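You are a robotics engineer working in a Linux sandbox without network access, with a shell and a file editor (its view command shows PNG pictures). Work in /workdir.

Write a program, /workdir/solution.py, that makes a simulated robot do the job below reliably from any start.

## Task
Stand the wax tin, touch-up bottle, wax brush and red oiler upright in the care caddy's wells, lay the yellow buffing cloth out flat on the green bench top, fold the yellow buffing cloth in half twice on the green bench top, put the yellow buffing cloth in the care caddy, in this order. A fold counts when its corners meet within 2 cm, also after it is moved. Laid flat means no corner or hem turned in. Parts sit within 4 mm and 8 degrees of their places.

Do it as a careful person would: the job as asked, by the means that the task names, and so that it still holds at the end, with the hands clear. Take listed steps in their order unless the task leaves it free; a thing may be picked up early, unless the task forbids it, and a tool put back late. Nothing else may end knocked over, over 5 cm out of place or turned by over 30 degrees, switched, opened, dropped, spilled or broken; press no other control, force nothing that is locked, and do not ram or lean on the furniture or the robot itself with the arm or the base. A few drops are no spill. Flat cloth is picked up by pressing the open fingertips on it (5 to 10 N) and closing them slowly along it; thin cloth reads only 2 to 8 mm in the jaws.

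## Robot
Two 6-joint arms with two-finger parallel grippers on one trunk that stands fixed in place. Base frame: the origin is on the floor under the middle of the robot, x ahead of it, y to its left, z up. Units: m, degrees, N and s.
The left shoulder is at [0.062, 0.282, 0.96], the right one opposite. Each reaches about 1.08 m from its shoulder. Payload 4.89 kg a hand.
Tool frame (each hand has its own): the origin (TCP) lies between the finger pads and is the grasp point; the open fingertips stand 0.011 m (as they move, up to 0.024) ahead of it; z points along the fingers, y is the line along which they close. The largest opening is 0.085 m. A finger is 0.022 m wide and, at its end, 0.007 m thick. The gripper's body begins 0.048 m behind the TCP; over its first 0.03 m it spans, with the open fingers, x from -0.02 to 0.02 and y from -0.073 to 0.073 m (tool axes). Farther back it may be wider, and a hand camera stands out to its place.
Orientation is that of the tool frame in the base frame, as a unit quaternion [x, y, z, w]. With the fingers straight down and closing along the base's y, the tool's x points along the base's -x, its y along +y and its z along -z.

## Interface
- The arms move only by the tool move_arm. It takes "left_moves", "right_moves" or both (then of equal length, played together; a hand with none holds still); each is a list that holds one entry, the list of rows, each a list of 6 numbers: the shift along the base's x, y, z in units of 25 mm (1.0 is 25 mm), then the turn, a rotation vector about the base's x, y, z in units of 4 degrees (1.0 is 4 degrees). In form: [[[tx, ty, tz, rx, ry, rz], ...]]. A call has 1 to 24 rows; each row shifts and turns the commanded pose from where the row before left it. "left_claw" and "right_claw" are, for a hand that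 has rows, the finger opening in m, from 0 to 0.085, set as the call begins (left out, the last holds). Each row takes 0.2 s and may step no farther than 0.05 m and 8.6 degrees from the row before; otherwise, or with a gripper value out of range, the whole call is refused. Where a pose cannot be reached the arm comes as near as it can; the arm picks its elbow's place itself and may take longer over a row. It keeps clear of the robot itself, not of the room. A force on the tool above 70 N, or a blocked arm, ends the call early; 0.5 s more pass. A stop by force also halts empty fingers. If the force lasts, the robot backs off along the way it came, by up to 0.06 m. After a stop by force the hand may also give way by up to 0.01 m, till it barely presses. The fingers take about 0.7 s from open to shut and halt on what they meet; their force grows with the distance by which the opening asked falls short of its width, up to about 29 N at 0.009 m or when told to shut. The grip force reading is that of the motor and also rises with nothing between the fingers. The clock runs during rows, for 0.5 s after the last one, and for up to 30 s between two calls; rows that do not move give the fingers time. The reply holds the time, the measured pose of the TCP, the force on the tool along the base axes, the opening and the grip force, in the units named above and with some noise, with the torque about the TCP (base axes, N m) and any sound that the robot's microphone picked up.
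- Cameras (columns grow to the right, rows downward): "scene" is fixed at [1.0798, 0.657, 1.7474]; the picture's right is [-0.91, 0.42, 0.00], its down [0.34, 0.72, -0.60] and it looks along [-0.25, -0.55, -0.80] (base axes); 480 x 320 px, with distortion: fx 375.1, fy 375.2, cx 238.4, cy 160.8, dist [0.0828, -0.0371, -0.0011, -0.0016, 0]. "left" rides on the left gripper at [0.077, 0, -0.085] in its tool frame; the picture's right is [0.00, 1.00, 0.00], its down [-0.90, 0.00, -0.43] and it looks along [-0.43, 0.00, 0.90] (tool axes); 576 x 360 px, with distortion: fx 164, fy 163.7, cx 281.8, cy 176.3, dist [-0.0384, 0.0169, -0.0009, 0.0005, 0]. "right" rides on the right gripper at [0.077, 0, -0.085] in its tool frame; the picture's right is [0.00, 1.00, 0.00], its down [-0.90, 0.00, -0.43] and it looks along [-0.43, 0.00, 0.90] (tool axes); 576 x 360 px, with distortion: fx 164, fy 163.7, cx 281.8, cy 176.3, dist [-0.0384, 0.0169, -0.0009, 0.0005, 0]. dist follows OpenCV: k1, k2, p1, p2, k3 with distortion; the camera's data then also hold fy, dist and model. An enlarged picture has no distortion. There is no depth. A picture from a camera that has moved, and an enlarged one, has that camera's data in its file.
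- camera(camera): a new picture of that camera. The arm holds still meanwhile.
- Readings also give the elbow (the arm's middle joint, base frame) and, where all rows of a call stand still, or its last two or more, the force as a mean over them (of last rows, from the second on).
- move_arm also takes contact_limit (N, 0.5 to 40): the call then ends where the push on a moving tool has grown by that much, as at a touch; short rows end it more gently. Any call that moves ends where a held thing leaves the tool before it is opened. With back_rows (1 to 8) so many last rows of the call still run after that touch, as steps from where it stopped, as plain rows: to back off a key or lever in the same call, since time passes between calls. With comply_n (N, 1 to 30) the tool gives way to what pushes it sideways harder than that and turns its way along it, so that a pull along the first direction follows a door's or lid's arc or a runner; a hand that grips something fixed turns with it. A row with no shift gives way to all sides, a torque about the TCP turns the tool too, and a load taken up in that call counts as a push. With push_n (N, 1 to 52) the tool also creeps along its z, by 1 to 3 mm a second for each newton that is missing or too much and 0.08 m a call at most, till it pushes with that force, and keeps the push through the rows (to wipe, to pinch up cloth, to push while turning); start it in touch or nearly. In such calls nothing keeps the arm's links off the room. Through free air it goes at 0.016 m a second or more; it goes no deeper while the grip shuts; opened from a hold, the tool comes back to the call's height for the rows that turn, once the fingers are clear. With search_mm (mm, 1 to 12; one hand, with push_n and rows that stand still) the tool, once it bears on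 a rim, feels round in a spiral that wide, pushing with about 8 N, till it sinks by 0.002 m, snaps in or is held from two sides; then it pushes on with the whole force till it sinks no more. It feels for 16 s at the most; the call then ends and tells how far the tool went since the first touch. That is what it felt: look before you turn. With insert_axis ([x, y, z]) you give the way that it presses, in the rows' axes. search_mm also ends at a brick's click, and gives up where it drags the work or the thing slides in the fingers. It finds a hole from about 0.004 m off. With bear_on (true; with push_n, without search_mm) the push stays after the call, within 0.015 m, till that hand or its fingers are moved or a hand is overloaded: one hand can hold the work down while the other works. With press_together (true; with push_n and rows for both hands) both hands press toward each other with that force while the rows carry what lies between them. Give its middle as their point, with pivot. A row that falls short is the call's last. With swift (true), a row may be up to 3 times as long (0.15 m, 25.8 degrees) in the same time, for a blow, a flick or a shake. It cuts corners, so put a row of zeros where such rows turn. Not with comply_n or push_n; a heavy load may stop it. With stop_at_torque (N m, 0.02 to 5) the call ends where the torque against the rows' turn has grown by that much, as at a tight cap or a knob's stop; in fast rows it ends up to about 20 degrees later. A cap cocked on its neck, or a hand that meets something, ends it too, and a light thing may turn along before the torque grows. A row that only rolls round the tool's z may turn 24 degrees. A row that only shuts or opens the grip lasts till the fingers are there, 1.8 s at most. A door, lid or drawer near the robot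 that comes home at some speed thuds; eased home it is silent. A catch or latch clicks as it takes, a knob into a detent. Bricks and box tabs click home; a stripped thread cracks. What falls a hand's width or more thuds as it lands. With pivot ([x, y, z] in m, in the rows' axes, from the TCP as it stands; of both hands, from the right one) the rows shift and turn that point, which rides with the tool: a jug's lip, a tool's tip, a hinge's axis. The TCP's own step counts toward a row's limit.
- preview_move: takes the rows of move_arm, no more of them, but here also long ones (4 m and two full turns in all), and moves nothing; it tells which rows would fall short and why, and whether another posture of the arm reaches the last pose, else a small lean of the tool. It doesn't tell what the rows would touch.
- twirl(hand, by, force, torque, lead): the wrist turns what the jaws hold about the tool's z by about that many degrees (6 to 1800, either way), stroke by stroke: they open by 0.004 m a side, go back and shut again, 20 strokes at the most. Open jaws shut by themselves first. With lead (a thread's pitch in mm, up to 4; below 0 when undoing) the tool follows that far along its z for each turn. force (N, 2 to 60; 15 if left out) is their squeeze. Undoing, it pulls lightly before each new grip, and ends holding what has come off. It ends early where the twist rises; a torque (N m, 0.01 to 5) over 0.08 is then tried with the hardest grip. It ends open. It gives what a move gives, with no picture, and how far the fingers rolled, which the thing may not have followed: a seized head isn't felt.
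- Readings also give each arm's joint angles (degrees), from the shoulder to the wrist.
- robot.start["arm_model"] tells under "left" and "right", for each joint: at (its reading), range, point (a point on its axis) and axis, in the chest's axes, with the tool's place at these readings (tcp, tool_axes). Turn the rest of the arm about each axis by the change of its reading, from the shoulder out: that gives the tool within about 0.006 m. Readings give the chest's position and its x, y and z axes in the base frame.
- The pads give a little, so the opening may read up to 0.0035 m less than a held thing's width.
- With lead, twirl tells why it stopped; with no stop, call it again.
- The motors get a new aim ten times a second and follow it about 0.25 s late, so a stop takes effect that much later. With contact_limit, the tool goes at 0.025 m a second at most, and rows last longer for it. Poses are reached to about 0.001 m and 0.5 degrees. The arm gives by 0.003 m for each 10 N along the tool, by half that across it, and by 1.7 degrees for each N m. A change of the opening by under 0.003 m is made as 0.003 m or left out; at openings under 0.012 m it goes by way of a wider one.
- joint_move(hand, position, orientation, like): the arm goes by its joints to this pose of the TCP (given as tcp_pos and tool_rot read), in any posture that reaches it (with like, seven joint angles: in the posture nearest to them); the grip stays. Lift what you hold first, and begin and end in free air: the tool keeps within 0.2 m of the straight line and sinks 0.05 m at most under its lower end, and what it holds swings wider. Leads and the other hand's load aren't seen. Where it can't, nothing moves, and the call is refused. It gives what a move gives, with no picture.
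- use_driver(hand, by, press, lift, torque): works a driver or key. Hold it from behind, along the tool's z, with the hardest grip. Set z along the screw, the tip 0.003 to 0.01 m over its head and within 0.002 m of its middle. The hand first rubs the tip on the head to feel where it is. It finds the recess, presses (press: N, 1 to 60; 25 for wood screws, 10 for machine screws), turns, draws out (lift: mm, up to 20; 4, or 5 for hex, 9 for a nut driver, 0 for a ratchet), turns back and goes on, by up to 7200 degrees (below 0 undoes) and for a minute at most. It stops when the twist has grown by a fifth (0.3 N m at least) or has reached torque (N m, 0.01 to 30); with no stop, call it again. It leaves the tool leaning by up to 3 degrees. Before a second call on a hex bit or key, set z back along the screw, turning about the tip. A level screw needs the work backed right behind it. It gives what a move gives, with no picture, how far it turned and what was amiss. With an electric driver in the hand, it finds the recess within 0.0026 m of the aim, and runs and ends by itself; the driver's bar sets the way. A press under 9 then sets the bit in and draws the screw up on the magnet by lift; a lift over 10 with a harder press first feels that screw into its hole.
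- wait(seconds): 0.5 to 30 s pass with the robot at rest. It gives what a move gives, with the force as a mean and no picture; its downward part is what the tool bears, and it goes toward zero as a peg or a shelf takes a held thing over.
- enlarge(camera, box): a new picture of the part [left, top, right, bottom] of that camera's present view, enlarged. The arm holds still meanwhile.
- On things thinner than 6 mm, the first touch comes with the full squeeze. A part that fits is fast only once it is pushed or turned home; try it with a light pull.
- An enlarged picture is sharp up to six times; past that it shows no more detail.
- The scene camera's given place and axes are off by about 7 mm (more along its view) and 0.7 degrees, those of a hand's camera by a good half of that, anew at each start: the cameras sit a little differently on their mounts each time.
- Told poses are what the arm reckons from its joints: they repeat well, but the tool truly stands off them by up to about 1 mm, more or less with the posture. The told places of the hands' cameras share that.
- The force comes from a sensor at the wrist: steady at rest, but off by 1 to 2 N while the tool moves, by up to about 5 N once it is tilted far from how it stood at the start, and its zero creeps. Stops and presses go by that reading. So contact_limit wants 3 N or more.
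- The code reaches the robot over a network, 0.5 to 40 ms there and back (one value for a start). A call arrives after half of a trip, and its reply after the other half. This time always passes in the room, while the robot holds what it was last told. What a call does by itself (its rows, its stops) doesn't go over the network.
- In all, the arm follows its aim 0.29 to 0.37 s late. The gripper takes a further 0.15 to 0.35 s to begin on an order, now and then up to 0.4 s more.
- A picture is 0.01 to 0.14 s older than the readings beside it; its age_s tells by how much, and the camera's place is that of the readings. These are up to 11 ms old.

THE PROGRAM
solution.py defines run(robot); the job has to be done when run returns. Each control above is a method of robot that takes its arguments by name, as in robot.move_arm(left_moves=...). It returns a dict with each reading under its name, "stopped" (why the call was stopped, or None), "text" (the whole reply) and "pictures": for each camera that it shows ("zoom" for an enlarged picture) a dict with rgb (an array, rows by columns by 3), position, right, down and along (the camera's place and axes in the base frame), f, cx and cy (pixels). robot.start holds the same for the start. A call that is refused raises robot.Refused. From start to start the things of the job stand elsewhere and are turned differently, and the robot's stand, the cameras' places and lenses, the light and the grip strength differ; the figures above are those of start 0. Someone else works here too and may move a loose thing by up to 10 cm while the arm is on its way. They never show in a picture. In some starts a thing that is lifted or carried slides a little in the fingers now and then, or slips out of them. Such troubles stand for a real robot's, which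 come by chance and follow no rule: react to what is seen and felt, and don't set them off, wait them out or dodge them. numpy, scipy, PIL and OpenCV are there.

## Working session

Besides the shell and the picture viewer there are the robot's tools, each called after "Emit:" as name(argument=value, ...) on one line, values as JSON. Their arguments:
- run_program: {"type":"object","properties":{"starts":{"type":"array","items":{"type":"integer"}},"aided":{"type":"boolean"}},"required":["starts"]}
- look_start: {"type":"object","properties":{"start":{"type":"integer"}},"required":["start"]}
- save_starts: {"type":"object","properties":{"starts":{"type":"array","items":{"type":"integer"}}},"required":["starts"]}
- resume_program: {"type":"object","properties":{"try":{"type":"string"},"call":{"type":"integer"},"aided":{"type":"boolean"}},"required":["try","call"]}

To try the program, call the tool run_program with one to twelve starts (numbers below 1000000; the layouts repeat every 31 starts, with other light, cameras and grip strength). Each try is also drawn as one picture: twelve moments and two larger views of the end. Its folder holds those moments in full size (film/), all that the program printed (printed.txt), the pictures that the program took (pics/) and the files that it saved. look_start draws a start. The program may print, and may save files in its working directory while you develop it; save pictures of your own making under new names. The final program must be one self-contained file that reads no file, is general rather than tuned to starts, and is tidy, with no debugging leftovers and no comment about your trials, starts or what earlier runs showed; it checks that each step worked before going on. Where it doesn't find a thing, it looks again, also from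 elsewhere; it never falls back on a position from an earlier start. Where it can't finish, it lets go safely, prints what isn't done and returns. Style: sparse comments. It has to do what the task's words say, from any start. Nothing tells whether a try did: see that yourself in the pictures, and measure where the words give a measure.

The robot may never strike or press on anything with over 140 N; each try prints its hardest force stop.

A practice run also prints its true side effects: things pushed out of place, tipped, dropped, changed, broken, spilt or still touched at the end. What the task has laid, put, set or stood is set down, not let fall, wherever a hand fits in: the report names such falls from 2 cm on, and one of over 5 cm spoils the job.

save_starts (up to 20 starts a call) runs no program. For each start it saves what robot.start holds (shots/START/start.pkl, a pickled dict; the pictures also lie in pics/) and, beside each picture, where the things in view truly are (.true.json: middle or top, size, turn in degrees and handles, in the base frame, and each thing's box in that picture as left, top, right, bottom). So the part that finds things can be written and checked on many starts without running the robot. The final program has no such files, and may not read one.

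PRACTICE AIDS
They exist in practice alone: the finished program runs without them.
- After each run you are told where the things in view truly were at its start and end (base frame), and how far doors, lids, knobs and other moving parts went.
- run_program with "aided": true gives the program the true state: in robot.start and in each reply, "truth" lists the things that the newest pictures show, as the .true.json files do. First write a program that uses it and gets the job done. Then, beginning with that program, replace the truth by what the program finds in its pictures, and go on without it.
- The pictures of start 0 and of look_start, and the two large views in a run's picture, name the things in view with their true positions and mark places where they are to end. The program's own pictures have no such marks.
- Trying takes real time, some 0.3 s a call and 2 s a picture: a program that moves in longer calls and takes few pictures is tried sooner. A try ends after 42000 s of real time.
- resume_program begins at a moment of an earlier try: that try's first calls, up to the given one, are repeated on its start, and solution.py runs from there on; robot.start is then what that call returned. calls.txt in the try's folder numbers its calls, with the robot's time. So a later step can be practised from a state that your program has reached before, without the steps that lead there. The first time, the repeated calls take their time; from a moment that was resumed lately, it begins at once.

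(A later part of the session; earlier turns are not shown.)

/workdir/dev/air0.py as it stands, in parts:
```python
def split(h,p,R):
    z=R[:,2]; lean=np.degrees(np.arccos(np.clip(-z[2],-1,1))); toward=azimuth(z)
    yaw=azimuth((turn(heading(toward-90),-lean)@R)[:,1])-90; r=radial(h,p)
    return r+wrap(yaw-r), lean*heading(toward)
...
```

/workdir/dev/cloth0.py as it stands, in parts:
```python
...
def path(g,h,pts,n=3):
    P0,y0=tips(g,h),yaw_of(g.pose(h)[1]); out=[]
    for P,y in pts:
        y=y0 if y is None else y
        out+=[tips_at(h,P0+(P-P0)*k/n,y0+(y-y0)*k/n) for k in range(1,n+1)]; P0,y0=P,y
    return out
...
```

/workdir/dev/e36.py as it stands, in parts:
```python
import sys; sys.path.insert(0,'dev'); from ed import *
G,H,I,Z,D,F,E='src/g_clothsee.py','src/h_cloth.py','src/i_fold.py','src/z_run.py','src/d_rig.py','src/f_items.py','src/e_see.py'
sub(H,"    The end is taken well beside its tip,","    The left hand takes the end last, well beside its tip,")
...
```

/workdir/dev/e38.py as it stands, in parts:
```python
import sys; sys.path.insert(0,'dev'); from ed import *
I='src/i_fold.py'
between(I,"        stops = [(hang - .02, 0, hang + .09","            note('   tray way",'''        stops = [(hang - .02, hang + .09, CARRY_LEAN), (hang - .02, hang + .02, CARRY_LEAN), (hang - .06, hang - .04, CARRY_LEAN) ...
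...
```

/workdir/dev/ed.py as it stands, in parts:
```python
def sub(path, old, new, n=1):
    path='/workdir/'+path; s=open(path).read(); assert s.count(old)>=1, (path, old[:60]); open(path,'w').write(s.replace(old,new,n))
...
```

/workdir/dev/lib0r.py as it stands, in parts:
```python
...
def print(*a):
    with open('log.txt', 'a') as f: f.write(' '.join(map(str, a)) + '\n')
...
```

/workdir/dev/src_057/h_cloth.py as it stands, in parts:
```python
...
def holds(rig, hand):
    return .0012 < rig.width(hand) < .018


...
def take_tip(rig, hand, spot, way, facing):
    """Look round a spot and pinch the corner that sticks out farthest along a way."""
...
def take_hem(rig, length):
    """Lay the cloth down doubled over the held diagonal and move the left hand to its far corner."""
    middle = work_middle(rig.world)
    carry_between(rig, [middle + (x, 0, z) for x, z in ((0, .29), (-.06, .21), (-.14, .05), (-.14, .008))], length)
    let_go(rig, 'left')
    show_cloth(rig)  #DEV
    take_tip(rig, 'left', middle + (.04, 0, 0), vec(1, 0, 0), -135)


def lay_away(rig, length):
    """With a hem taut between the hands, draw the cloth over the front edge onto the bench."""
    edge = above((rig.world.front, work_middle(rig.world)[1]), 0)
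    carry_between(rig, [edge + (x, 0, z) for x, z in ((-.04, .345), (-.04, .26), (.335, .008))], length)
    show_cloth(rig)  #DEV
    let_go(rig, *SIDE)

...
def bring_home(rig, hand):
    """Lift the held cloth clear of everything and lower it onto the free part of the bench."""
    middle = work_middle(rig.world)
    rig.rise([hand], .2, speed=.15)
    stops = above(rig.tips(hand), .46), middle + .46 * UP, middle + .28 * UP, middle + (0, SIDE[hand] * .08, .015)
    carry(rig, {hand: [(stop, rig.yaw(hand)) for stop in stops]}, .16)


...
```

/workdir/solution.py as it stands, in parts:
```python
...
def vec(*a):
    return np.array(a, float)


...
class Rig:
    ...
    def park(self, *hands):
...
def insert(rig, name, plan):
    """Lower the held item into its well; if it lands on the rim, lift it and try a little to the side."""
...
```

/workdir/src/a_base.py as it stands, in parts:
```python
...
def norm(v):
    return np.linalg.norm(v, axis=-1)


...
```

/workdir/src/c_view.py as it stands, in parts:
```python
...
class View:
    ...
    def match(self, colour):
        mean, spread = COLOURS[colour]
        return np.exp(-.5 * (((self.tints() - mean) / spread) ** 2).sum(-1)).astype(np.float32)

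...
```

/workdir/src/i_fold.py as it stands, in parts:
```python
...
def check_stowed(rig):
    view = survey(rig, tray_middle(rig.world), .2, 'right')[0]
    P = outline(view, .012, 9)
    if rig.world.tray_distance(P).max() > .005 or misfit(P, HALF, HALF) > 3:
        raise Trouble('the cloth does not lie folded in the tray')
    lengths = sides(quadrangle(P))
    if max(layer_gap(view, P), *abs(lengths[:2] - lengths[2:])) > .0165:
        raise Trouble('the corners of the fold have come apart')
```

```bash
cd /workdir; ls runs | tail -14; ls runs/059_start229 | head -20; for s in 229 237; do echo == $s; grep -v '^ *shape\|^ *slid' runs/059_start$s/log.txt 2>/dev/null | tail -40 | cut -c1-160; done
```

```text
057_start236
057_start237
059_start226
059_start227
059_start228
059_start229
059_start230
059_start231
059_start232
059_start233
059_start234
059_start235
059_start236
059_start237
calls.txt
d01.pkl
d02.pkl
d03.pkl
d04.pkl
d05.pkl
d06.pkl
d07.pkl
d08.pkl
d09.pkl
d10.pkl
d11.pkl
d12.pkl
d13.pkl
d14.pkl
d15.pkl
d16.pkl
d17.pkl
d18.pkl
d19.pkl
== 229
   corner left [0.748 0.084] az 177 angle 89 flaw 1.8 true 2 off [1. 1. 5.]
   pinch left 0.0080 lean 0
   taut 0.180 0.0036 0.0024 yaws -119 82 F -4.2 3.2
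   cloth [[738, 101, 89], [746, -1, 354], [794, 214, 358], [755, 255, 117]] 0.14 top 372 t=1079/3596
TROUBLE the hands hold the cloth too close together
   cloth [[786, 77, 1], [829, 82, 1], [822, 204, 4], [766, 182, 1]] 0.17 top 69 t=1099/3662
ROUND 3 call 663
   corner left [0.843 0.076] az 173 angle 100 flaw 2.8 true 1 off [-14.   6.  -1.]
   pinch left 0.0041 lean 0
   hangs 0.324 left
   cloth [[779, -22, 255], [738, -3, 470], [759, 7, 248], [754, -42, 152]] 0.11 top 497 t=1119/3744
   corner right [0.714 0.007] az 75 angle 90 flaw 1.9 true 3 off [-0.  0.  8.]
   pinch right 0.0027 lean 0
   hangs 0.361 right
   cloth [[812, 263, 268], [688, 222, 116], [807, 204, 214], [743, 227, 482]] 0.12 top 502 t=1154/3867
   corner left [0.656 0.213] az -42 angle 76 flaw 4.0 true 1 off [ 13. -10.  -1.]
   pinch left 0.0056 lean 0
   hangs 0.340 left
   cloth [[750, -18, 274], [761, -3, 473], [719, -75, 238], [689, -62, 147]] 0.14 top 501 t=1186/3973
   corner right [ 0.699 -0.015] az 80 angle 92 flaw 2.3 true 3 off [0. 1. 9.]
   pinch right 0.0024 lean 0
   hangs 0.380 right
   cloth [[773, 218, 261], [737, 305, 110], [773, 206, 192], [746, 227, 482]] 0.12 top 504 t=1218/4070
   corner left [0.717 0.247] az -63 angle 109 flaw 3.8 true 1 off [6. 2. 8.]
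   pinch left 0.0041 lean 0
   taut 0.377 0.0024 0.0024 yaws -18 45 F -3.0 1.5
   cloth [[821, 118, 184], [747, 325, 349], [711, 106, 181], [770, -98, 359]] 0.4 top 369 t=1247/4210
   cloth [[581, 183, -33], [570, 21, -308], [559, -146, -212], [659, -95, 16]] 0.18 top 25 t=1254/4247
TROUBLE the cloth is not in view
TROUBLE the cloth is not in view
TROUBLE the cloth is not in view
TROUBLE the cloth is not in view
TROUBLE the cloth is not in view
TROUBLE the cloth is not in view
TROUBLE the cloth is not in view
TROUBLE the cloth is not in view
TROUBLE the cloth is not in view
TROUBLE the cloth is not in view
TROUBLE the cloth is not in view
real 4384
== 237
   corner left [0.905 0.401] az -102 angle 84 flaw 1.6 true 3 off [ 2. -2. -0.]
   pinch left 0.0033 lean 0
   hangs 0.339 left
   cloth [[751, 138, 211], [796, 64, 121], [697, 110, 289], [730, 134, 500]] 0.14 top 508 t=167/241
   corner right [0.822 0.115] az 113 angle 93 flaw 1.1 true 1 off [ 0. -1.  5.]
   pinch right 0.0041 lean 15
   hangs 0.366 right
   cloth [[732, 292, 200], [719, 294, 466], [679, 332, 256], [819, 300, 97]] 0.13 top 498 t=199/345
   corner left [0.828 0.296] az -106 angle 93 flaw 1.3 true 3 off [ 1. -2.  6.]
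   pinch left 0.0070 lean 0
   taut 0.413 0.0022 0.003 yaws -42 65 F -4.4 5.0
   cloth [[727, 206, 182], [745, -8, 364], [714, 264, 297], [745, 460, 355]] 0.36 top 380 t=237/555
   cloth [[629, 179, 1], [640, -3, 26], [581, 229, 0], [628, 388, 5]] 0.46 top 39 t=244/600
TROUBLE the cloth is not in view
TROUBLE the cloth is not in view
   cloth [[620, -105, -739], [611, 112, -714], [571, 18, -735], [581, 135, -734]] 0.2 top -692 t=274/671
ROUND 2 call 208
TROUBLE the left hand cannot get at the corner at [ 0.82 -0.3   0.74]
   cloth [[620, -105, -739], [611, 112, -714], [571, 18, -735], [581, 135, -734]] 0.2 top -692 t=285/680
ROUND 3 call 216
TROUBLE the left hand cannot get at the corner at [ 0.81 -0.33  0.74]
   cloth [[620, -105, -739], [611, 112, -714], [571, 18, -735], [581, 135, -734]] 0.2 top -692 t=296/688
ROUND 4 call 224
TROUBLE the left hand cannot get at the corner at [ 0.81 -0.33  0.74]
TROUBLE the cloth is not in view
   cloth [[620, -105, -739], [611, 112, -714], [571, 18, -735], [581, 135, -734]] 0.2 top -692 t=316/704
ROUND 6 call 238
TROUBLE the left hand cannot get at the corner at [ 0.83 -0.32  0.74]
TROUBLE the left hand cannot get at the corner at [ 0.83 -0.32  0.74]
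   cloth [[620, -105, -739], [611, 112, -714], [571, 18, -735], [581, 135, -734]] 0.2 top -692 t=331/714
TROUBLE the cloth is not in view
   cloth [[620, -105, -739], [611, 112, -714], [571, 18, -735], [581, 135, -734]] 0.2 top -692 t=350/729
TROUBLE the cloth is not in view
   cloth [[620, -105, -739], [611, 112, -714], [571, 18, -735], [581, 135, -734]] 0.2 top -692 t=367/742
TROUBLE the cloth is not in view
   cloth [[620, -105, -739], [611, 112, -714], [571, 18, -735], [581, 135, -734]] 0.2 top -692 t=384/755
TROUBLE the cloth is not in view
   cloth [[620, -105, -739], [611, 112, -714], [571, 18, -735], [581, 135, -734]] 0.2 top -692 t=401/768
TROUBLE the cloth is not in view
real 777
```

```bash
cd /workdir; python3 dev/rounds.py 059 | cut -c1-200 | head -150
```

```text
226 0 t152 18:  L1~42/12 h30 R3/2 h37 L1~20/4 T36 L2/5 T19 away >42
226 1 t284 42:  L0/2 h38 R2~42/6 T36 L1~50/9 T22 away >60
226 2 t398 60:  L0/3 R3/3 T26 toward >100
226 0 t766 17:  L3~132/2 h27 R2/3 h35 L0~16/3 h38 R2/6 T40 L1~33/7 T25 away >44
226 1 t948 44:  L0/3 h39 R2/3 T39 L1/6 T28 away >90
226 2 t1076 90:  L1/2 R2/2 T27 toward much of the >18
226 3 t1142 18:  L2~82/7 h30 R0/4 h34 L2/3 h39 R0/4 T41 L1~35/2 T17 hands hold t >20
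226 4 t1314 20:  L3~60/2 h23 R0/10 h20 L3~43/3 h35 R1/3 h34 L3~17/3 T38 L2/4 T21 away >69
226 5 t1532 69:  L3~17/4 R0/6 T25 toward >91
226 10 t1653 91:  L3~30/9 h37 R1/3 T38 L2/3 T21 away >63
226 11 t1759 63:  L3~34/5 R0/2 T16 hands hold t >17
226 12 t1796 17:  L0~21/12 h23 R1/5 h37 L3~17/3 T34 L0/5 T18 hands hold t >15
226 13 t1928 15:  L3~36/7 h20 R0/3 h36 L2/11 h39 R0/3 T37 L1/4 T23 away >42
226 14 t2095 42:  L0/11 h35 R2~33/2 h33 L0/3 h41 R2/3 T42 L3~19/5 T22 away >77
226 15 t2279 77:  L0/2 R1/3 T24 toward >81
226 16 t2382 81:  L0/4 R1/6 T27 away >85
226 17 t2436 85:  L3/3 R2/4 T27 toward >100
226 0 t2822 15:  L1~187/5 h18 R2/8 h15 L3~177/13 h19 R2/2 h38 L3/5 T37 L0/9 T19 hands hold t >15
226 1 t3012 15:  L0~14/7 h30 R2~59/6 h33 L0~16/3 h36 R2~13/9 h36 L0/0 L0/2 T39 L3~45/3 arms would m >40
226 2 t3224 40:  L2~84/4 h36 R0/7 h41 L2/12 T42 >31
227 1 t228 17:  L3~85/8 h25 R0/8 h31 L2/4 h39 R0/3 T42 L1/3 T19 away >68
227 2 t429 68:  L2/3 R3/3 T27 toward >99
227 0 t806 17:  L3~162/4 h21 R0/2 h40 L2~15/14 T33 L1/4 T26 away >97
227 1 t990 97:  L2/7 R3/6 T27 toward >100
228 0 t237 17:  L3/2 h38 R1/2 T39 L2/3 T24 away >72
228 1 t360 72:  L3/6 R0/6 T18 hands hold t >20
228 2 t397 20:  L2~27/3 h33 R0/6 h34 L2~17/4 h34 R0/3 h35 L2/5 T41 L3~41/8 T27 away >39
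228 3 t612 39:  L3~50/5 h22 R0~47/6 h37 L2~12/3 T31 L3~48/2 T21 away >42
228 4 t755 42:  L2/2 h39 R0/4 T39 L3~85/5 arms would m >40
228 5 t847 40:  L2~108/5 h35 R0/3 h36 L2/3 h34 R0~48/6 h32 L2/3 T37 L1~57/7 arms would m >32
228 6 t1050 32:  L2~79/2 h37 R0/2 T34 L3~64/5 T27 away >68
228 7 t1167 68:  L2~47/4 R1/2 T21 toward >93
228 8 t1269 93:  L3~28/3 R0/4 T27 away >98
228 9 t1353 98:  L2/7 on trial lif L2/4 R1/4 T27 toward >99
228 10 t1482 99:  L2/2 R1/2 T27 away >89
228 11 t1537 89:  L3/6 R0/4 T28 toward >100
229 0 t164 18:  L3/3 h36 R1/1 R1/4 h34 L3/3 h41 R1/3 T40 L2~64/3 T16 hands hold t >18
229 1 t343 18:  L2~64/4 h32 R0/2 h40 L2~15/5 T40 L3/7 T30 away >89
229 2 t494 89:  L2/2 R1/6 T28 toward >100
229 0 t689 50:  L0~164/6 h32 R3/4 h34 L1~91/5 h29 R3~16/4 h25 L1~102/5 T29 away >32
229 1 t852 32:  L2/5 h30 R0/5 h30 L2~69/7 h25 R0/4 h29 L2~66/4 T29 away >34
229 2 t1016 34:  L3/3 h42 R1~18/7 T39 L2/8 T18 hands hold t >17
229 3 t1119 17:  L1~15/4 h32 R3/3 h36 L1~16/6 h34 R3/2 h38 L1/4 T38 cloth is not cloth is not cloth is not cloth is not cloth is not cloth is not cloth is not cloth is not cloth is not cloth is not cl
230 0 t193 17:  L0~107/5 h32 R0~35/2 h25 L3/0 L3/2 h39 R1/3 T38 L2/3 T27 away >90
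230 1 t394 90:  L3/3 R0/3 T27 toward >99
230 0 t649 26:  L2/6 h33 R0/0 on trial lif R0/3 h24 L2/4 h30 R0/3 h36 L2/2 T38 L3~16/4 T26 away >76
230 1 t871 76:  L3/10 R0/2 T24 toward much of the >16
230 2 t936 16:  L0~64/3 h37 R2/3 T38 L1~37/2 T18 hands hold t >15
230 3 t1047 15:  L2~29/5 h30 R0/3 h39 L2~15/3 T38 L3/3 T27 away >51
230 4 t1184 51:  L0~31/4 h32 R2/3 h32 L0~60/4 h34 R2/3 h34 L0~30/6 T37 L3~62/0 on trial lif L3~60/2 T16 hands hold t >14
230 5 t1400 14:  L3~28/7 h16 R2/3 h40 L0~68/4 T31 L0/6 T41 away >45
230 6 t1540 45:  L0/4 h35 R2/3 h38 L0/4 T35 L1/4 T21 away >61
230 7 t1688 61:  L1~44/4 R3~37/2 T29 toward much of the >20
230 8 t1747 20:  L1~25/3 h29 R3~51/6 h33 L1~16/2 h42 R3~12/4 T36 L0~59/4 T22 away >66
230 9 t1922 66:  L1~61/2 R2/2 T17 hands hold t >24
230 10 t1964 24:  L3~55/3 h29 R1~35/2 h34 L3~47/10 h37 R1~20/2 T36 L2~65/2 T18 hands hold t >19
230 11 t2132 19:  L1~28/8 h23 R2~37/2 h35 L0~15/6 h37 R2~13/2 T39 L1/2 T28 away >71
230 12 t2335 71:  L0~16/7 on trial lif L0/2 R3~23/2 T24 toward >95
230 13 t2407 95:  L0~16/2 R3/2 T26 away >89
230 14 t2457 89:  L1/2 R2/7 T28 toward >100
230 0 t2714 26:  L2~226/3 h18 R0/4 h27 L2/5 h30 R0~80/3 h28 L2~21/6 T28 away >59
230 1 t2882 59:  L3/6 h38 R1~19/2 T38 L2~60/3 arms would m >49
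230 2 t2979 49:  L3/3 h39 R1~19/3 T38 L2~32/3 T19 away >67
230 3 t3093 67:  L3~54/4 R0/2 T22 toward >91
230 4 t3168 91:  L2~31/4 R1~20/2 T22 away >90
230 5 t3223 90:  L3/2 R0/4 T28 toward >100
231 0 t171 15:  L1~33/8 h20 R2/2 h39 L0~34/4 T38 L3/10 T24 away >74
231 1 t320 74:  L3~109/5 R1/3 T30 toward arms would m >24
231 2 t377 24:  L0~103/8 h23 R2/8 h38 L0/3 T41 L1~65/4 T28 away >41
231 3 t507 41:  L2/12 h38 R0/9 T42 L3~42/7 T27 away >42
231 4 t615 42:  L3~50/6 h24 R0~28/0 R0~39/11 h39 L2~36/4 T37 L1/5 T22 away >39
231 5 t757 39:  L1~27/6 h24 R0/2 h41 L2/3 T41 L1/2 T26 away >75
231 6 t900 75:  L2/2 R3~59/2 T21 toward >77
231 7 t973 77:  L1/3 R3~130/4 T27 away >59
231 8 t1009 59:  L2/3 h42 R0~43/8 T40 L1~20/2 arms would m >30
231 9 t1110 30:  L3~22/2 h36 R3~32/2 h38 L1/2 T38 L0~39/4 T21 away >70
231 10 t1240 70:  L1~66/13 R2/2 T23 toward >89
231 11 t1314 89:  L0/5 R1~56/3 T28 away >79
231 12 t1362 79:  L3~15/5 R2/6 T26 toward >100
231 0 t1659 51:  L3~146/6 h27 R2/12 h39 L0~16/4 T42 L1/3 T27 away >93
231 1 t1808 93:  L0/6 R3~25/2 T24 toward >83
231 2 t1880 83:  L0/3 R3/2 T26 away >90
231 3 t1931 90:  L1/3 R2/4 T28 toward >100
231 0 t2296 18:  L3~173/4 h19 R3~18/0 R3~18/1 R3~18/7 h24 L2~149/9 h18 R3/2 h39 L1/5 T35 L2/4 T21 away >51
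231 1 t2520 51:  L0~32/5 h40 R2/3 T41 L1/4 T24 away >66
231 2 t2641 66:  L0~31/13 R3/3 T28 toward >100
232 0 t160 16:  L3~68/10 h27 R0~46/5 h33 L3/8 h41 R1/3 T38 L2~28/3 T20 away >63
232 1 t334 63:  L3/7 R0/2 T21 toward >85
232 2 t431 85:  L2/3 R3/12 T26 away >76
232 3 t481 76:  L1/6 R0/2 T28 toward >100
232 0 t852 17:  L1~75/3 h42 R3/8 T37 L2/7 T26 away >90
232 1 t972 90:  L1/8 R0/2 T28 toward >100
233 0 t244 16:  L1~55/12 h31 R3/3 h35 L1~23/12 h40 R3/3 T42 L2/2 T29 away >97
233 1 t427 97:  L1/6 R0/2 T28 toward >99
233 0 t802 16:  L3~92/8 h15 R1~24/6 h29 L3~82/4 h32 R1/4 h26 L3~69/4 T28 away >28
233 1 t974 28:  L1~25/4 h36 R3~54/6 h30 L1~31/3 h34 R3~33/4 h40 L1~30/3 T39 L2/3 T23 away >72
233 2 t1182 72:  L1/5 R0/2 T20 toward >90
233 3 t1262 90:  L2/8 R1~91/4 T30 away >74
233 4 t1310 74:  L3~12/6 R0/2 T27 toward >100
233 0 t1494 50:  L0/6 h27 R3~82/7 h29 L0~13/4 h26 R2~65/7 h23 L0/2 T28 away >44
233 1 t1656 44:  L0~21/5 h33 R2/3 h36 L0~55/3 h36 R2/3 h38 L0/3 T42 L3~97/3 arms would m >33
233 2 t1858 33:  L3~98/3 h32 R1~34/10 h41 L3~74/4 T33 L2~35/8 T26 away >73
233 3 t2001 73:  L3~56/2 R0/2 T18 hands hold t >17
233 4 t2036 17:  L0~31/9 h19 R1/7 h38 L3/5 T37 L2~29/2 T26 away >80
233 5 t2186 80:  L3/6 R0/6 T27 toward >100
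233 6 t2311 100:  L3/2 R0/3 T28 away >97
233 7 t2385 97:  L2/4 R1/4 T28 toward >100
234 0 t156 17:  L1~25/8 h23 R2/2 h43 L0/4 T42 L3/2 T26 away >91
234 1 t310 91:  L0/6 R1/5 T27 toward >100
234 0 t674 16:  L1~60/3 h15 R2~65/5 h15 L2/6 h23 R1~29/5 h24 L3/4 T32 L2~23/3 T17 hands hold t >16
234 1 t873 16:  L2~37/6 h26 R0/2 h37 L2/4 T42 L3/2 T23 away >48
234 2 t1013 48:  L1~117/7 h29 R0/6 h39 L2/3 T40 L3/3 T22 away >86
234 3 t1168 86:  L2/3 R1/7 T28 toward >99
235 0 t176 19:  L1~32/5 h23 R3/2 h36 L1~33/2 h33 R3~34/2 h36 L1~34/3 T37 L2/8 T18 hands hold t >17
235 1 t377 17:  L1~85/8 h25 R0~14/2 h38 L2/3 T40 L1~31/2 T26 away >83
235 2 t531 83:  L2/3 R1/6 T27 toward >100
235 3 t653 100:  L2/2 R1/2 T28 away >89
235 4 t706 89:  L3/2 R0/6 T27 toward >100
235 0 t1077 17:  L3/7 h28 R0~14/8 h30 L2~13/3 h33 R1~44/7 h26 L3/3 T29 away >49
235 1 t1250 49:  L2/4 h33 R0~45/6 h31 L2~16/3 h34 R0~35/6 h32 L2~16/6 T36 L3~34/4 T22 away >39
235 2 t1444 39:  L2/4 h39 R0~67/5 T37 L3~31/5 T20 away >37
235 3 t1545 37:  L3~17/4 h24 R0/5 h38 L2/3 T40 L3~34/3 T24 away >46
235 4 t1695 46:  L2/3 h41 R0/3 T41 L1~41/7 T15 hands hold t >15
235 5 t1803 15:  L2~63/6 h26 R1~46/3 h37 L3~32/4 T34 L0~18/6 T22 away >78
235 6 t1951 78:  L3~56/2 R2/2 T21 toward >83
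235 7 t2011 83:  L2/2 h39 R0~20/5 T38 L3~33/2 T25 away >67
235 8 t2133 67:  L2/3 R1~31/3 T27 toward >100
235 9 t2265 100:  L2/2 R1/5 T28 away >94
235 10 t2334 94:  L3/7 R0/5 T27 toward >100
236 0 t220 17:  L1~34/4 h29 R3~75/4 h30 L1/4 h37 R3~61/8 T38 L0~43/4 T20 away >64
236 1 t407 64:  L1~17/6 R2/6 T23 toward >92
236 2 t481 92:  L1/2 R2/3 T28 away >95
236 3 t535 95:  L0/3 R3/3 T28 toward >100
236 0 t802 27:  L2~226/3 h16 R1/3 h41 L2/2 T41 L3/4 T26 away >42
236 1 t938 42:  L3~34/6 h25 R0~28/3 h33 L2~24/4 h29 R0~36/4 h37 L2~30/3 T36 L1~39/2 T19 hands hold t >19
236 2 t1144 19:  L1~17/4 h15 R0~27/2 h42 L2/3 T41 L3~46/2 T17 hands hold t >16
236 3 t1281 16:  L1~88/5 h26 R2/2 h35 L0/4 h35 R2/2 h39 L0/3 T41 L3~31/6 T22 away >39
236 4 t1478 39:  L2/2 h39 R0~12/2 T42 L1/4 T25 away >46
236 5 t1579 46:  L3~44/3 h24 R0~43/4 h37 L2/3 T37 cloth is not >25
236 6 t1697 25:  L0~24/3 h36 R2~58/4 h32 L0/3 h32 R2/3 h37 L0~12/4 T40 L1~19/3 T21 away >72
236 7 t1916 72:  L0~50/3 R1/2 T22 toward >88
236 8 t1990 88:  L3~17/6 R2/2 T25 away >91
236 9 t2038 91:  L0/3 R1/2 T27 toward >100
236 10 t2168 100:  L0/2 R1/3 T28 away >94
236 11 t2220 94:  L3/3 R2/5 T26 toward >100
236 0 t2404 50:  L3~161/6 h28 R1/4 h32 L3~53/6 h30 R1~34/8 h28 L0~34/3 T28 away >27
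236 1 t2578 27:  L2~15/4 h21 R2/4 h32 L1/2 h35 R3~23/4 h30 L1~20/3 T33 L0~25/2 arms would m >39
236 2 t2768 39:  L1/4 h39 R3~18/3 T38 L0/3 T20 away >59
236 3 t2866 59:  L2/2 h38 R0~46/7 T40 L1/2 T23 away >70
236 4 t2985 70:  L2/4 R3/2 T26 toward >100
```

```bash
cd /workdir; cat > dev/hemstat.py <<'EOF'
import re,sys,glob,ast,numpy as np
rows=[]
for run in sys.argv[1:]:
  for f in sorted(glob.glob(f'runs/{run}_start*/log.txt')):
    L=open(f).read().splitlines()
    for i,l in enumerate(L):
        m=re.match(r'\s*taut ([\d.]+)',l)
        if m and float(m.group(1))>.32 and i+3<len(L) and 'cloth [[' in L[i+1] and 'cloth [[' in L[i+2]:
            g=lambda s: np.array(ast.literal_eval(re.search(r'\[\[.*\]\]',s).group(0)))
            A,B=g(L[i+1]),g(L[i+2])
            free=np.argsort(A[:,2])[:2]; held=np.argsort(A[:,2])[2:]
            hx=A[held,0].mean()-110
            nxt=[x for x in L[i+3:i+9]]
            c=next((x for x in nxt if 'corner left' in x),'')
            off=re.search(r'off \[(.*)\]',c); off=np.linalg.norm([float(v) for v in off.group(1).split()][:2]) if off else -1
            t=next((float(re.match(r'\s*taut ([\d.]+)',x).group(1)) for x in nxt if 'taut' in x),0)
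            rows.append((f.split('/')[1],float(m.group(1)),A[free,2].tolist(),(A[free,0]-A[held,0].mean()).round().tolist(),(B[free,0]-hx).round().tolist(),int(np.linalg.norm(B[free[0]]-B[free[1]])),round(off),t))
for r in rows: print(*r)
print(len(rows),'good',sum(0<=r[6]<20 for r in rows),'t>=.24',sum(r[7]>=.24 for r in rows))
EOF
python3 dev/hemstat.py 059 | tail -90
```

```text
059_start226 0.363 [170, 174] [-3.0, 32.0] [57.0, 79.0] 43 2 0.194
059_start226 0.364 [152, 196] [24.0, 28.0] [80.0, 74.0] 51 51 0.224
059_start226 0.403 [164, 176] [35.0, 45.0] [109.0, 118.0] 13 33 0.254
059_start226 0.385 [166, 185] [63.0, 11.0] [152.0, 64.0] 93 1 0.281
059_start226 0.408 [172, 183] [30.0, 6.0] [102.0, 70.0] 36 36 0.166
059_start226 0.378 [165, 180] [-23.0, 63.0] [41.0, 125.0] 86 2 0.211
059_start226 0.377 [168, 168] [-20.0, 58.0] [48.0, 134.0] 86 4 0.207
059_start226 0.337 [146, 181] [6.0, 30.0] [90.0, 86.0] 25 0 0.18
059_start226 0.372 [192, 213] [58.0, 82.0] [106.0, 132.0] 52 3 0.231
059_start226 0.417 [165, 181] [38.0, 6.0] [114.0, 64.0] 57 19 0.221
059_start226 0.366 [164, 176] [-45.0, 47.0] [25.0, 105.0] 88 1 0.19
059_start226 0.389 [141, 204] [35.0, -10.0] [115.0, 37.0] 96 45 0
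059_start226 0.422 [151, 194] [8.0, 24.0] [98.0, 72.0] 27 -1 0
059_start227 0.421 [179, 183] [50.0, 9.0] [116.0, 68.0] 82 1 0.194
059_start227 0.329 [159, 286] [52.0, 2.0] [132.0, -4.0] 149 0 0.258
059_start228 0.388 [157, 170] [-46.0, 58.0] [34.0, 124.0] 89 1 0.241
059_start228 0.408 [181, 196] [25.0, 34.0] [74.0, 90.0] 40 42 0.269
059_start228 0.39 [149, 190] [24.0, -18.0] [106.0, 28.0] 89 85 0
059_start228 0.374 [181, 189] [20.0, -38.0] [76.0, 16.0] 66 58 0
059_start228 0.341 [135, 199] [-20.0, -70.0] [72.0, -12.0] 84 65 0.268
059_start229 0.402 [158, 193] [-22.0, 56.0] [92.0, 82.0] 23 64 0.158
059_start229 0.399 [173, 177] [9.0, 43.0] [60.0, 114.0] 54 1 0.296
059_start229 0.392 [157, 173] [-26.0, 56.0] [58.0, 112.0] 56 1 0.18
059_start229 0.377 [181, 184] [-48.0, 62.0] [-90.0, -68.0] 375 -1 0
059_start230 0.383 [166, 172] [46.0, -46.0] [126.0, 22.0] 103 1 0.274
059_start230 0.377 [148, 214] [5.0, -20.0] [84.0, 27.0] 73 17 0.26
059_start230 0.376 [142, 182] [-22.0, -32.0] [62.0, 30.0] 33 38 0.179
059_start230 0.381 [157, 191] [12.0, 78.0] [96.0, 156.0] 67 2 0.267
059_start230 0.371 [181, 238] [48.0, 58.0] [106.0, 92.0] 17 62 0
059_start230 0.348 [154, 156] [8.0, 28.0] [84.0, 102.0] 45 0 0.208
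059_start230 0.361 [162, 166] [-23.0, 29.0] [78.0, 71.0] 22 59 0.224
059_start230 0.361 [181, 189] [-25.0, 33.0] [8.0, 86.0] 94 66 0.177
059_start230 0.39 [152, 198] [45.0, 13.0] [127.0, 60.0] 83 0 0.275
059_start230 0.377 [156, 180] [-26.0, 58.0] [76.0, 122.0] 46 60 0
059_start230 0.376 [158, 186] [-40.0, 52.0] [30.0, 98.0] 73 33 0.194
059_start231 0.384 [158, 181] [4.0, -16.0] [88.0, 24.0] 66 1 0.236
059_start231 0.409 [171, 187] [1.0, 0.0] [73.0, 54.0] 29 65 0.278
059_start231 0.42 [199, 199] [38.0, 32.0] [82.0, 82.0] 22 43 0.274
059_start231 0.366 [127, 198] [-28.0, -9.0] [64.0, 29.0] 51 9 0.215
059_start231 0.408 [152, 216] [14.0, 10.0] [100.0, 52.0] 48 1 0.263
059_start231 0.395 [177, 198] [24.0, 38.0] [86.0, 92.0] 17 20 0
059_start231 0.377 [149, 184] [-4.0, 52.0] [72.0, 104.0] 32 40 0.205
059_start231 0.42 [160, 167] [28.0, -18.0] [116.0, 68.0] 54 1 0.268
059_start231 0.35 [138, 322] [20.0, -15.0] [98.0, -13.0] 206 2 0.21
059_start231 0.407 [167, 182] [-68.0, 18.0] [-28.0, 88.0] 118 1 0.237
059_start232 0.38 [163, 178] [-35.0, 45.0] [58.0, 118.0] 60 29 0.2
059_start232 0.372 [138, 193] [16.0, -66.0] [116.0, -50.0] 168 0 0.263
059_start233 0.416 [160, 190] [80.0, -26.0] [162.0, -42.0] 203 0 0.291
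059_start233 0.391 [156, 205] [-11.0, 50.0] [70.0, 107.0] 38 9 0.23
059_start233 0.419 [195, 201] [-18.0, -22.0] [38.0, 30.0] 18 97 0
059_start233 0.328 [142, 194] [10.0, 44.0] [88.0, 98.0] 133 35 0.263
059_start233 0.368 [159, 195] [17.0, 2.0] [89.0, 29.0] 62 29 0.263
059_start234 0.421 [155, 189] [6.0, -29.0] [104.0, 11.0] 93 1 0.259
059_start234 0.322 [157, 185] [20.0, -24.0] [114.0, 14.0] 100 23 0.168
059_start234 0.422 [194, 201] [12.0, 24.0] [62.0, 76.0] 43 1 0.234
059_start234 0.404 [162, 177] [-20.0, 18.0] [68.0, 82.0] 26 1 0.215
059_start235 0.365 [168, 180] [-10.0, 62.0] [58.0, 123.0] 72 1 0.176
059_start235 0.397 [173, 188] [16.0, 16.0] [77.0, 70.0] 32 31 0.264
059_start235 0.36 [172, 189] [40.0, 42.0] [92.0, 98.0] 12 35 0.216
059_start235 0.371 [211, 219] [26.0, 32.0] [78.0, 84.0] 25 31 0.195
059_start235 0.397 [141, 170] [-2.0, 5.0] [82.0, 77.0] 13 34 0.239
059_start235 0.407 [153, 203] [-16.0, -16.0] [50.0, 38.0] 28 41 0.146
059_start235 0.344 [158, 195] [-48.0, 44.0] [34.0, 98.0] 90 18 0.221
059_start235 0.38 [177, 201] [2.0, 9.0] [72.0, 66.0] 29 33 0.246
059_start236 0.377 [148, 187] [36.0, -22.0] [120.0, 26.0] 109 43 0.195
059_start236 0.409 [157, 165] [16.0, 39.0] [101.0, 103.0] 30 0 0.258
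059_start236 0.363 [172, 243] [-0.0, 18.0] [58.0, 42.0] 25 39 0.189
059_start236 0.414 [168, 192] [16.0, 44.0] [100.0, 108.0] 21 46 0.171
059_start236 0.411 [157, 199] [1.0, 18.0] [71.0, 90.0] 21 31 0.22
059_start236 0.421 [168, 171] [16.0, 14.0] [96.0, 88.0] 18 0 0.245
059_start236 0.366 [198, 250] [-24.0, -52.0] [37.0, -30.0] 68 24 0
059_start236 0.395 [170, 180] [24.0, 26.0] [92.0, 82.0] 17 20 0.205
059_start236 0.328 [158, 183] [-30.0, 12.0] [56.0, 88.0] 115 25 0
059_start236 0.375 [169, 185] [46.0, -40.0] [122.0, -4.0] 127 1 0.201
059_start236 0.395 [164, 192] [50.0, 32.0] [135.0, 73.0] 66 1 0.226
059_start237 0.413 [182, 297] [-18.0, -31.0] [-6.0, -54.0] 69 -1 0
76 good 36 t>=.24 24
```

```bash
cd /workdir; cat > dev/gapstat.py <<'EOF'
import re,sys,glob,ast,numpy as np
for run in sys.argv[1:]:
  for f in sorted(glob.glob(f'runs/{run}_start*/log.txt')):
    L=open(f).read().splitlines()
    g=lambda s: np.array(ast.literal_eval(re.search(r'\[\[.*\]\]',s).group(0)))
    def true(i):
        C=g(next(x for x in L[i::-1] if 'cloth [[' in x))
        D=np.linalg.norm(C[:,None]-C,axis=-1); D2=np.linalg.norm((C[:,None]-C)[...,:2],axis=-1)
        return round(D.max()),round(D2.max())
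    f2=None
    for i,l in enumerate(L):
        if l.startswith('STEP turn_stack'): f2=true(i)
        if 'layers' in l:
            sh=next(x for x in L[i::-1] if 'shape' in x)
            print(f.split('/')[1],'fold2',f2,'end',true(i),l.strip(),sh.strip()[:45],'|',L[i+1][:50])
EOF
python3 dev/gapstat.py 059; cat dev/force.py
```

```text
059_start226 fold2 (15, 15) end (11, 10) layers [0.0, 0.0, 0.0, 0.0, 0.0, 6.0, 4.0, 5.0] shape [166. 164. 172. 167.] blunt 6 skew 6 ar | PASSED
059_start226 fold2 (12, 12) end (24, 21) layers [20.0, 0.0, 12.0, 0.0, 0.0, 0.0, 0.0, 18.0] shape [142. 160. 177. 167.] blunt 14 skew 14  | TROUBLE the corners of the fold have come apart
059_start227 fold2 (13, 13) end (10, 9) layers [0.0, 5.0, 7.0, 0.0, 0.0, 6.0, 5.0, 8.0] shape [164. 166. 173. 168.] blunt 7 skew 2 ar | PASSED
059_start227 fold2 (9, 9) end (9, 9) layers [7.0, 0.0, 0.0, 5.0, 7.0, 0.0, 0.0, 7.0] shape [167. 166. 168. 168.] blunt 3 skew 3 ar | PASSED
059_start228 fold2 (12, 11) end (15, 14) layers [9.0, 0.0, 0.0, 6.0, 8.0, 0.0, 0.0, 0.0] shape [169. 164. 164. 166.] blunt 4 skew 1 ar | PASSED
059_start231 fold2 (11, 11) end (16, 16) layers [17.0, 4.0, 4.0, 5.0, 8.0, 0.0, 0.0, 8.0] shape [171. 162. 161. 172.] blunt 7 skew 6 ar | TROUBLE the corners of the fold have come apart
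059_start231 fold2 (8, 7) end (8, 7) layers [5.0, 4.0, 0.0, 5.0, 7.0, 0.0, 0.0, 5.0] shape [168. 165. 165. 169.] blunt 4 skew 0 ar | PASSED
059_start232 fold2 (9, 9) end (13, 13) layers [15.0, 5.0, 0.0, 5.0, 8.0, 0.0, 0.0, 12.0] shape [172. 171. 157. 162.] blunt 7 skew 15 a | PASSED
059_start232 fold2 (16, 15) end (21, 19) layers [6.0, 5.0, 0.0, 7.0, 8.0, 0.0, 0.0, 16.0] shape [172. 170. 158. 166.] blunt 6 skew 11 a | PASSED
059_start233 fold2 (16, 16) end (16, 15) layers [13.0, 4.0, 0.0, 7.0, 7.0, 0.0, 0.0, 5.0] shape [169. 163. 165. 173.] blunt 7 skew 1 ar | PASSED
059_start233 fold2 (17, 17) end (14, 11) layers [10.0, 4.0, 5.0, 7.0, 6.0, 0.0, 0.0, 6.0] shape [167. 163. 166. 166.] blunt 4 skew 2 ar | PASSED
059_start234 fold2 (11, 8) end (11, 8) layers [8.0, 0.0, 0.0, 6.0, 5.0, 0.0, 0.0, 0.0] shape [167. 166. 167. 165.] blunt 3 skew 2 ar | PASSED
059_start234 fold2 (9, 8) end (8, 6) layers [6.0, 5.0, 0.0, 8.0, 8.0, 0.0, 0.0, 6.0] shape [166. 163. 167. 169.] blunt 6 skew 1 ar | PASSED
059_start235 fold2 (13, 13) end (21, 19) layers [0.0, 5.0, 7.0, 0.0, 0.0, 0.0, 21.0, 0.0] shape [166. 163. 166. 178.] blunt 6 skew 2 ar | TROUBLE the corners of the fold have come apart
059_start235 fold2 (15, 11) end (21, 17) layers [16.0, 4.0, 0.0, 6.0, 10.0, 0.0, 0.0, 4.0] shape [171. 172. 161. 161.] blunt 9 skew 16 a | PASSED
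059_start236 fold2 (11, 11) end (10, 9) layers [6.0, 4.0, 0.0, 7.0, 8.0, 0.0, 0.0, 5.0] shape [167. 165. 164. 171.] blunt 7 skew 3 ar | PASSED
_cs=check_stowed; _N=[0]
def check_stowed(rig):
    _N[0]+=1; note('CHECK',rig.n,rig.now['time_s']); _cs(rig); note('PASSED')
    if _N[0]==1 and rig.now['time_s']<1700: raise Trouble('forced redo')
```

```bash
cd /workdir; cp -r src dev/src_059; python3 - <<'EOF'
import sys; sys.path.insert(0,'dev')
from ed import *
sub('src/h_cloth.py', "((0, .29), (-.06, .21), (-.14, .05), (-.14, .008))", "((.03, .29), (-.01, .2), (-.135, .05), (-.135, .008))")
sub('src/h_cloth.py', """    take_tip(rig, 'left', middle + (.04, 0, 0), vec(1, 0, 0), -135)
""", """    try:
        take_tip(rig, 'left', middle + (.04, 0, 0), vec(1, 0, 0), -135)
    except Trouble:
        # The cloth may hang over the front edge, so it is not let go here.
        if holds(rig, 'right') and not holds(rig, 'left'):
            rig.park('left')
            bring_home(rig, 'right')
        raise
""")
sub('src/i_fold.py', "> .0165:", "> .0145:")
EOF
bash dev/build.sh src/z_run.py; timeout 500 bash dev/sm3.sh mk4.py 3 2>&1 | tail -15; bash dev/final.sh; python3 -c "import ast;ast.parse(open('solution.py').read())"; grep -c DEV solution.py; wc -l solution.py
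```

```text
3 Stopped because the cloth does not lie folded in the tray. Not done: standing the wax tin in its well; standing the touch-up bottle in its well; standing the wax brush in its well; standing the red oiler in its well; folding the cloth and putting it in the caddy. sim 1934.500000000217     fold {'left': ([0.79, 0.34], 90, 0), 'right': ([0.8, 0.05], 90, 0)}    tray way -45 (170) lean 42 TROUBLE the cloth does not lie folded in the tray    fold {'left': ([0.79, 0.34], 90, 0), 'right': ([0.8, 0.05], 90, 0)}    tray w
 2042 12424 94673 solution.py
0
2042 solution.py
```

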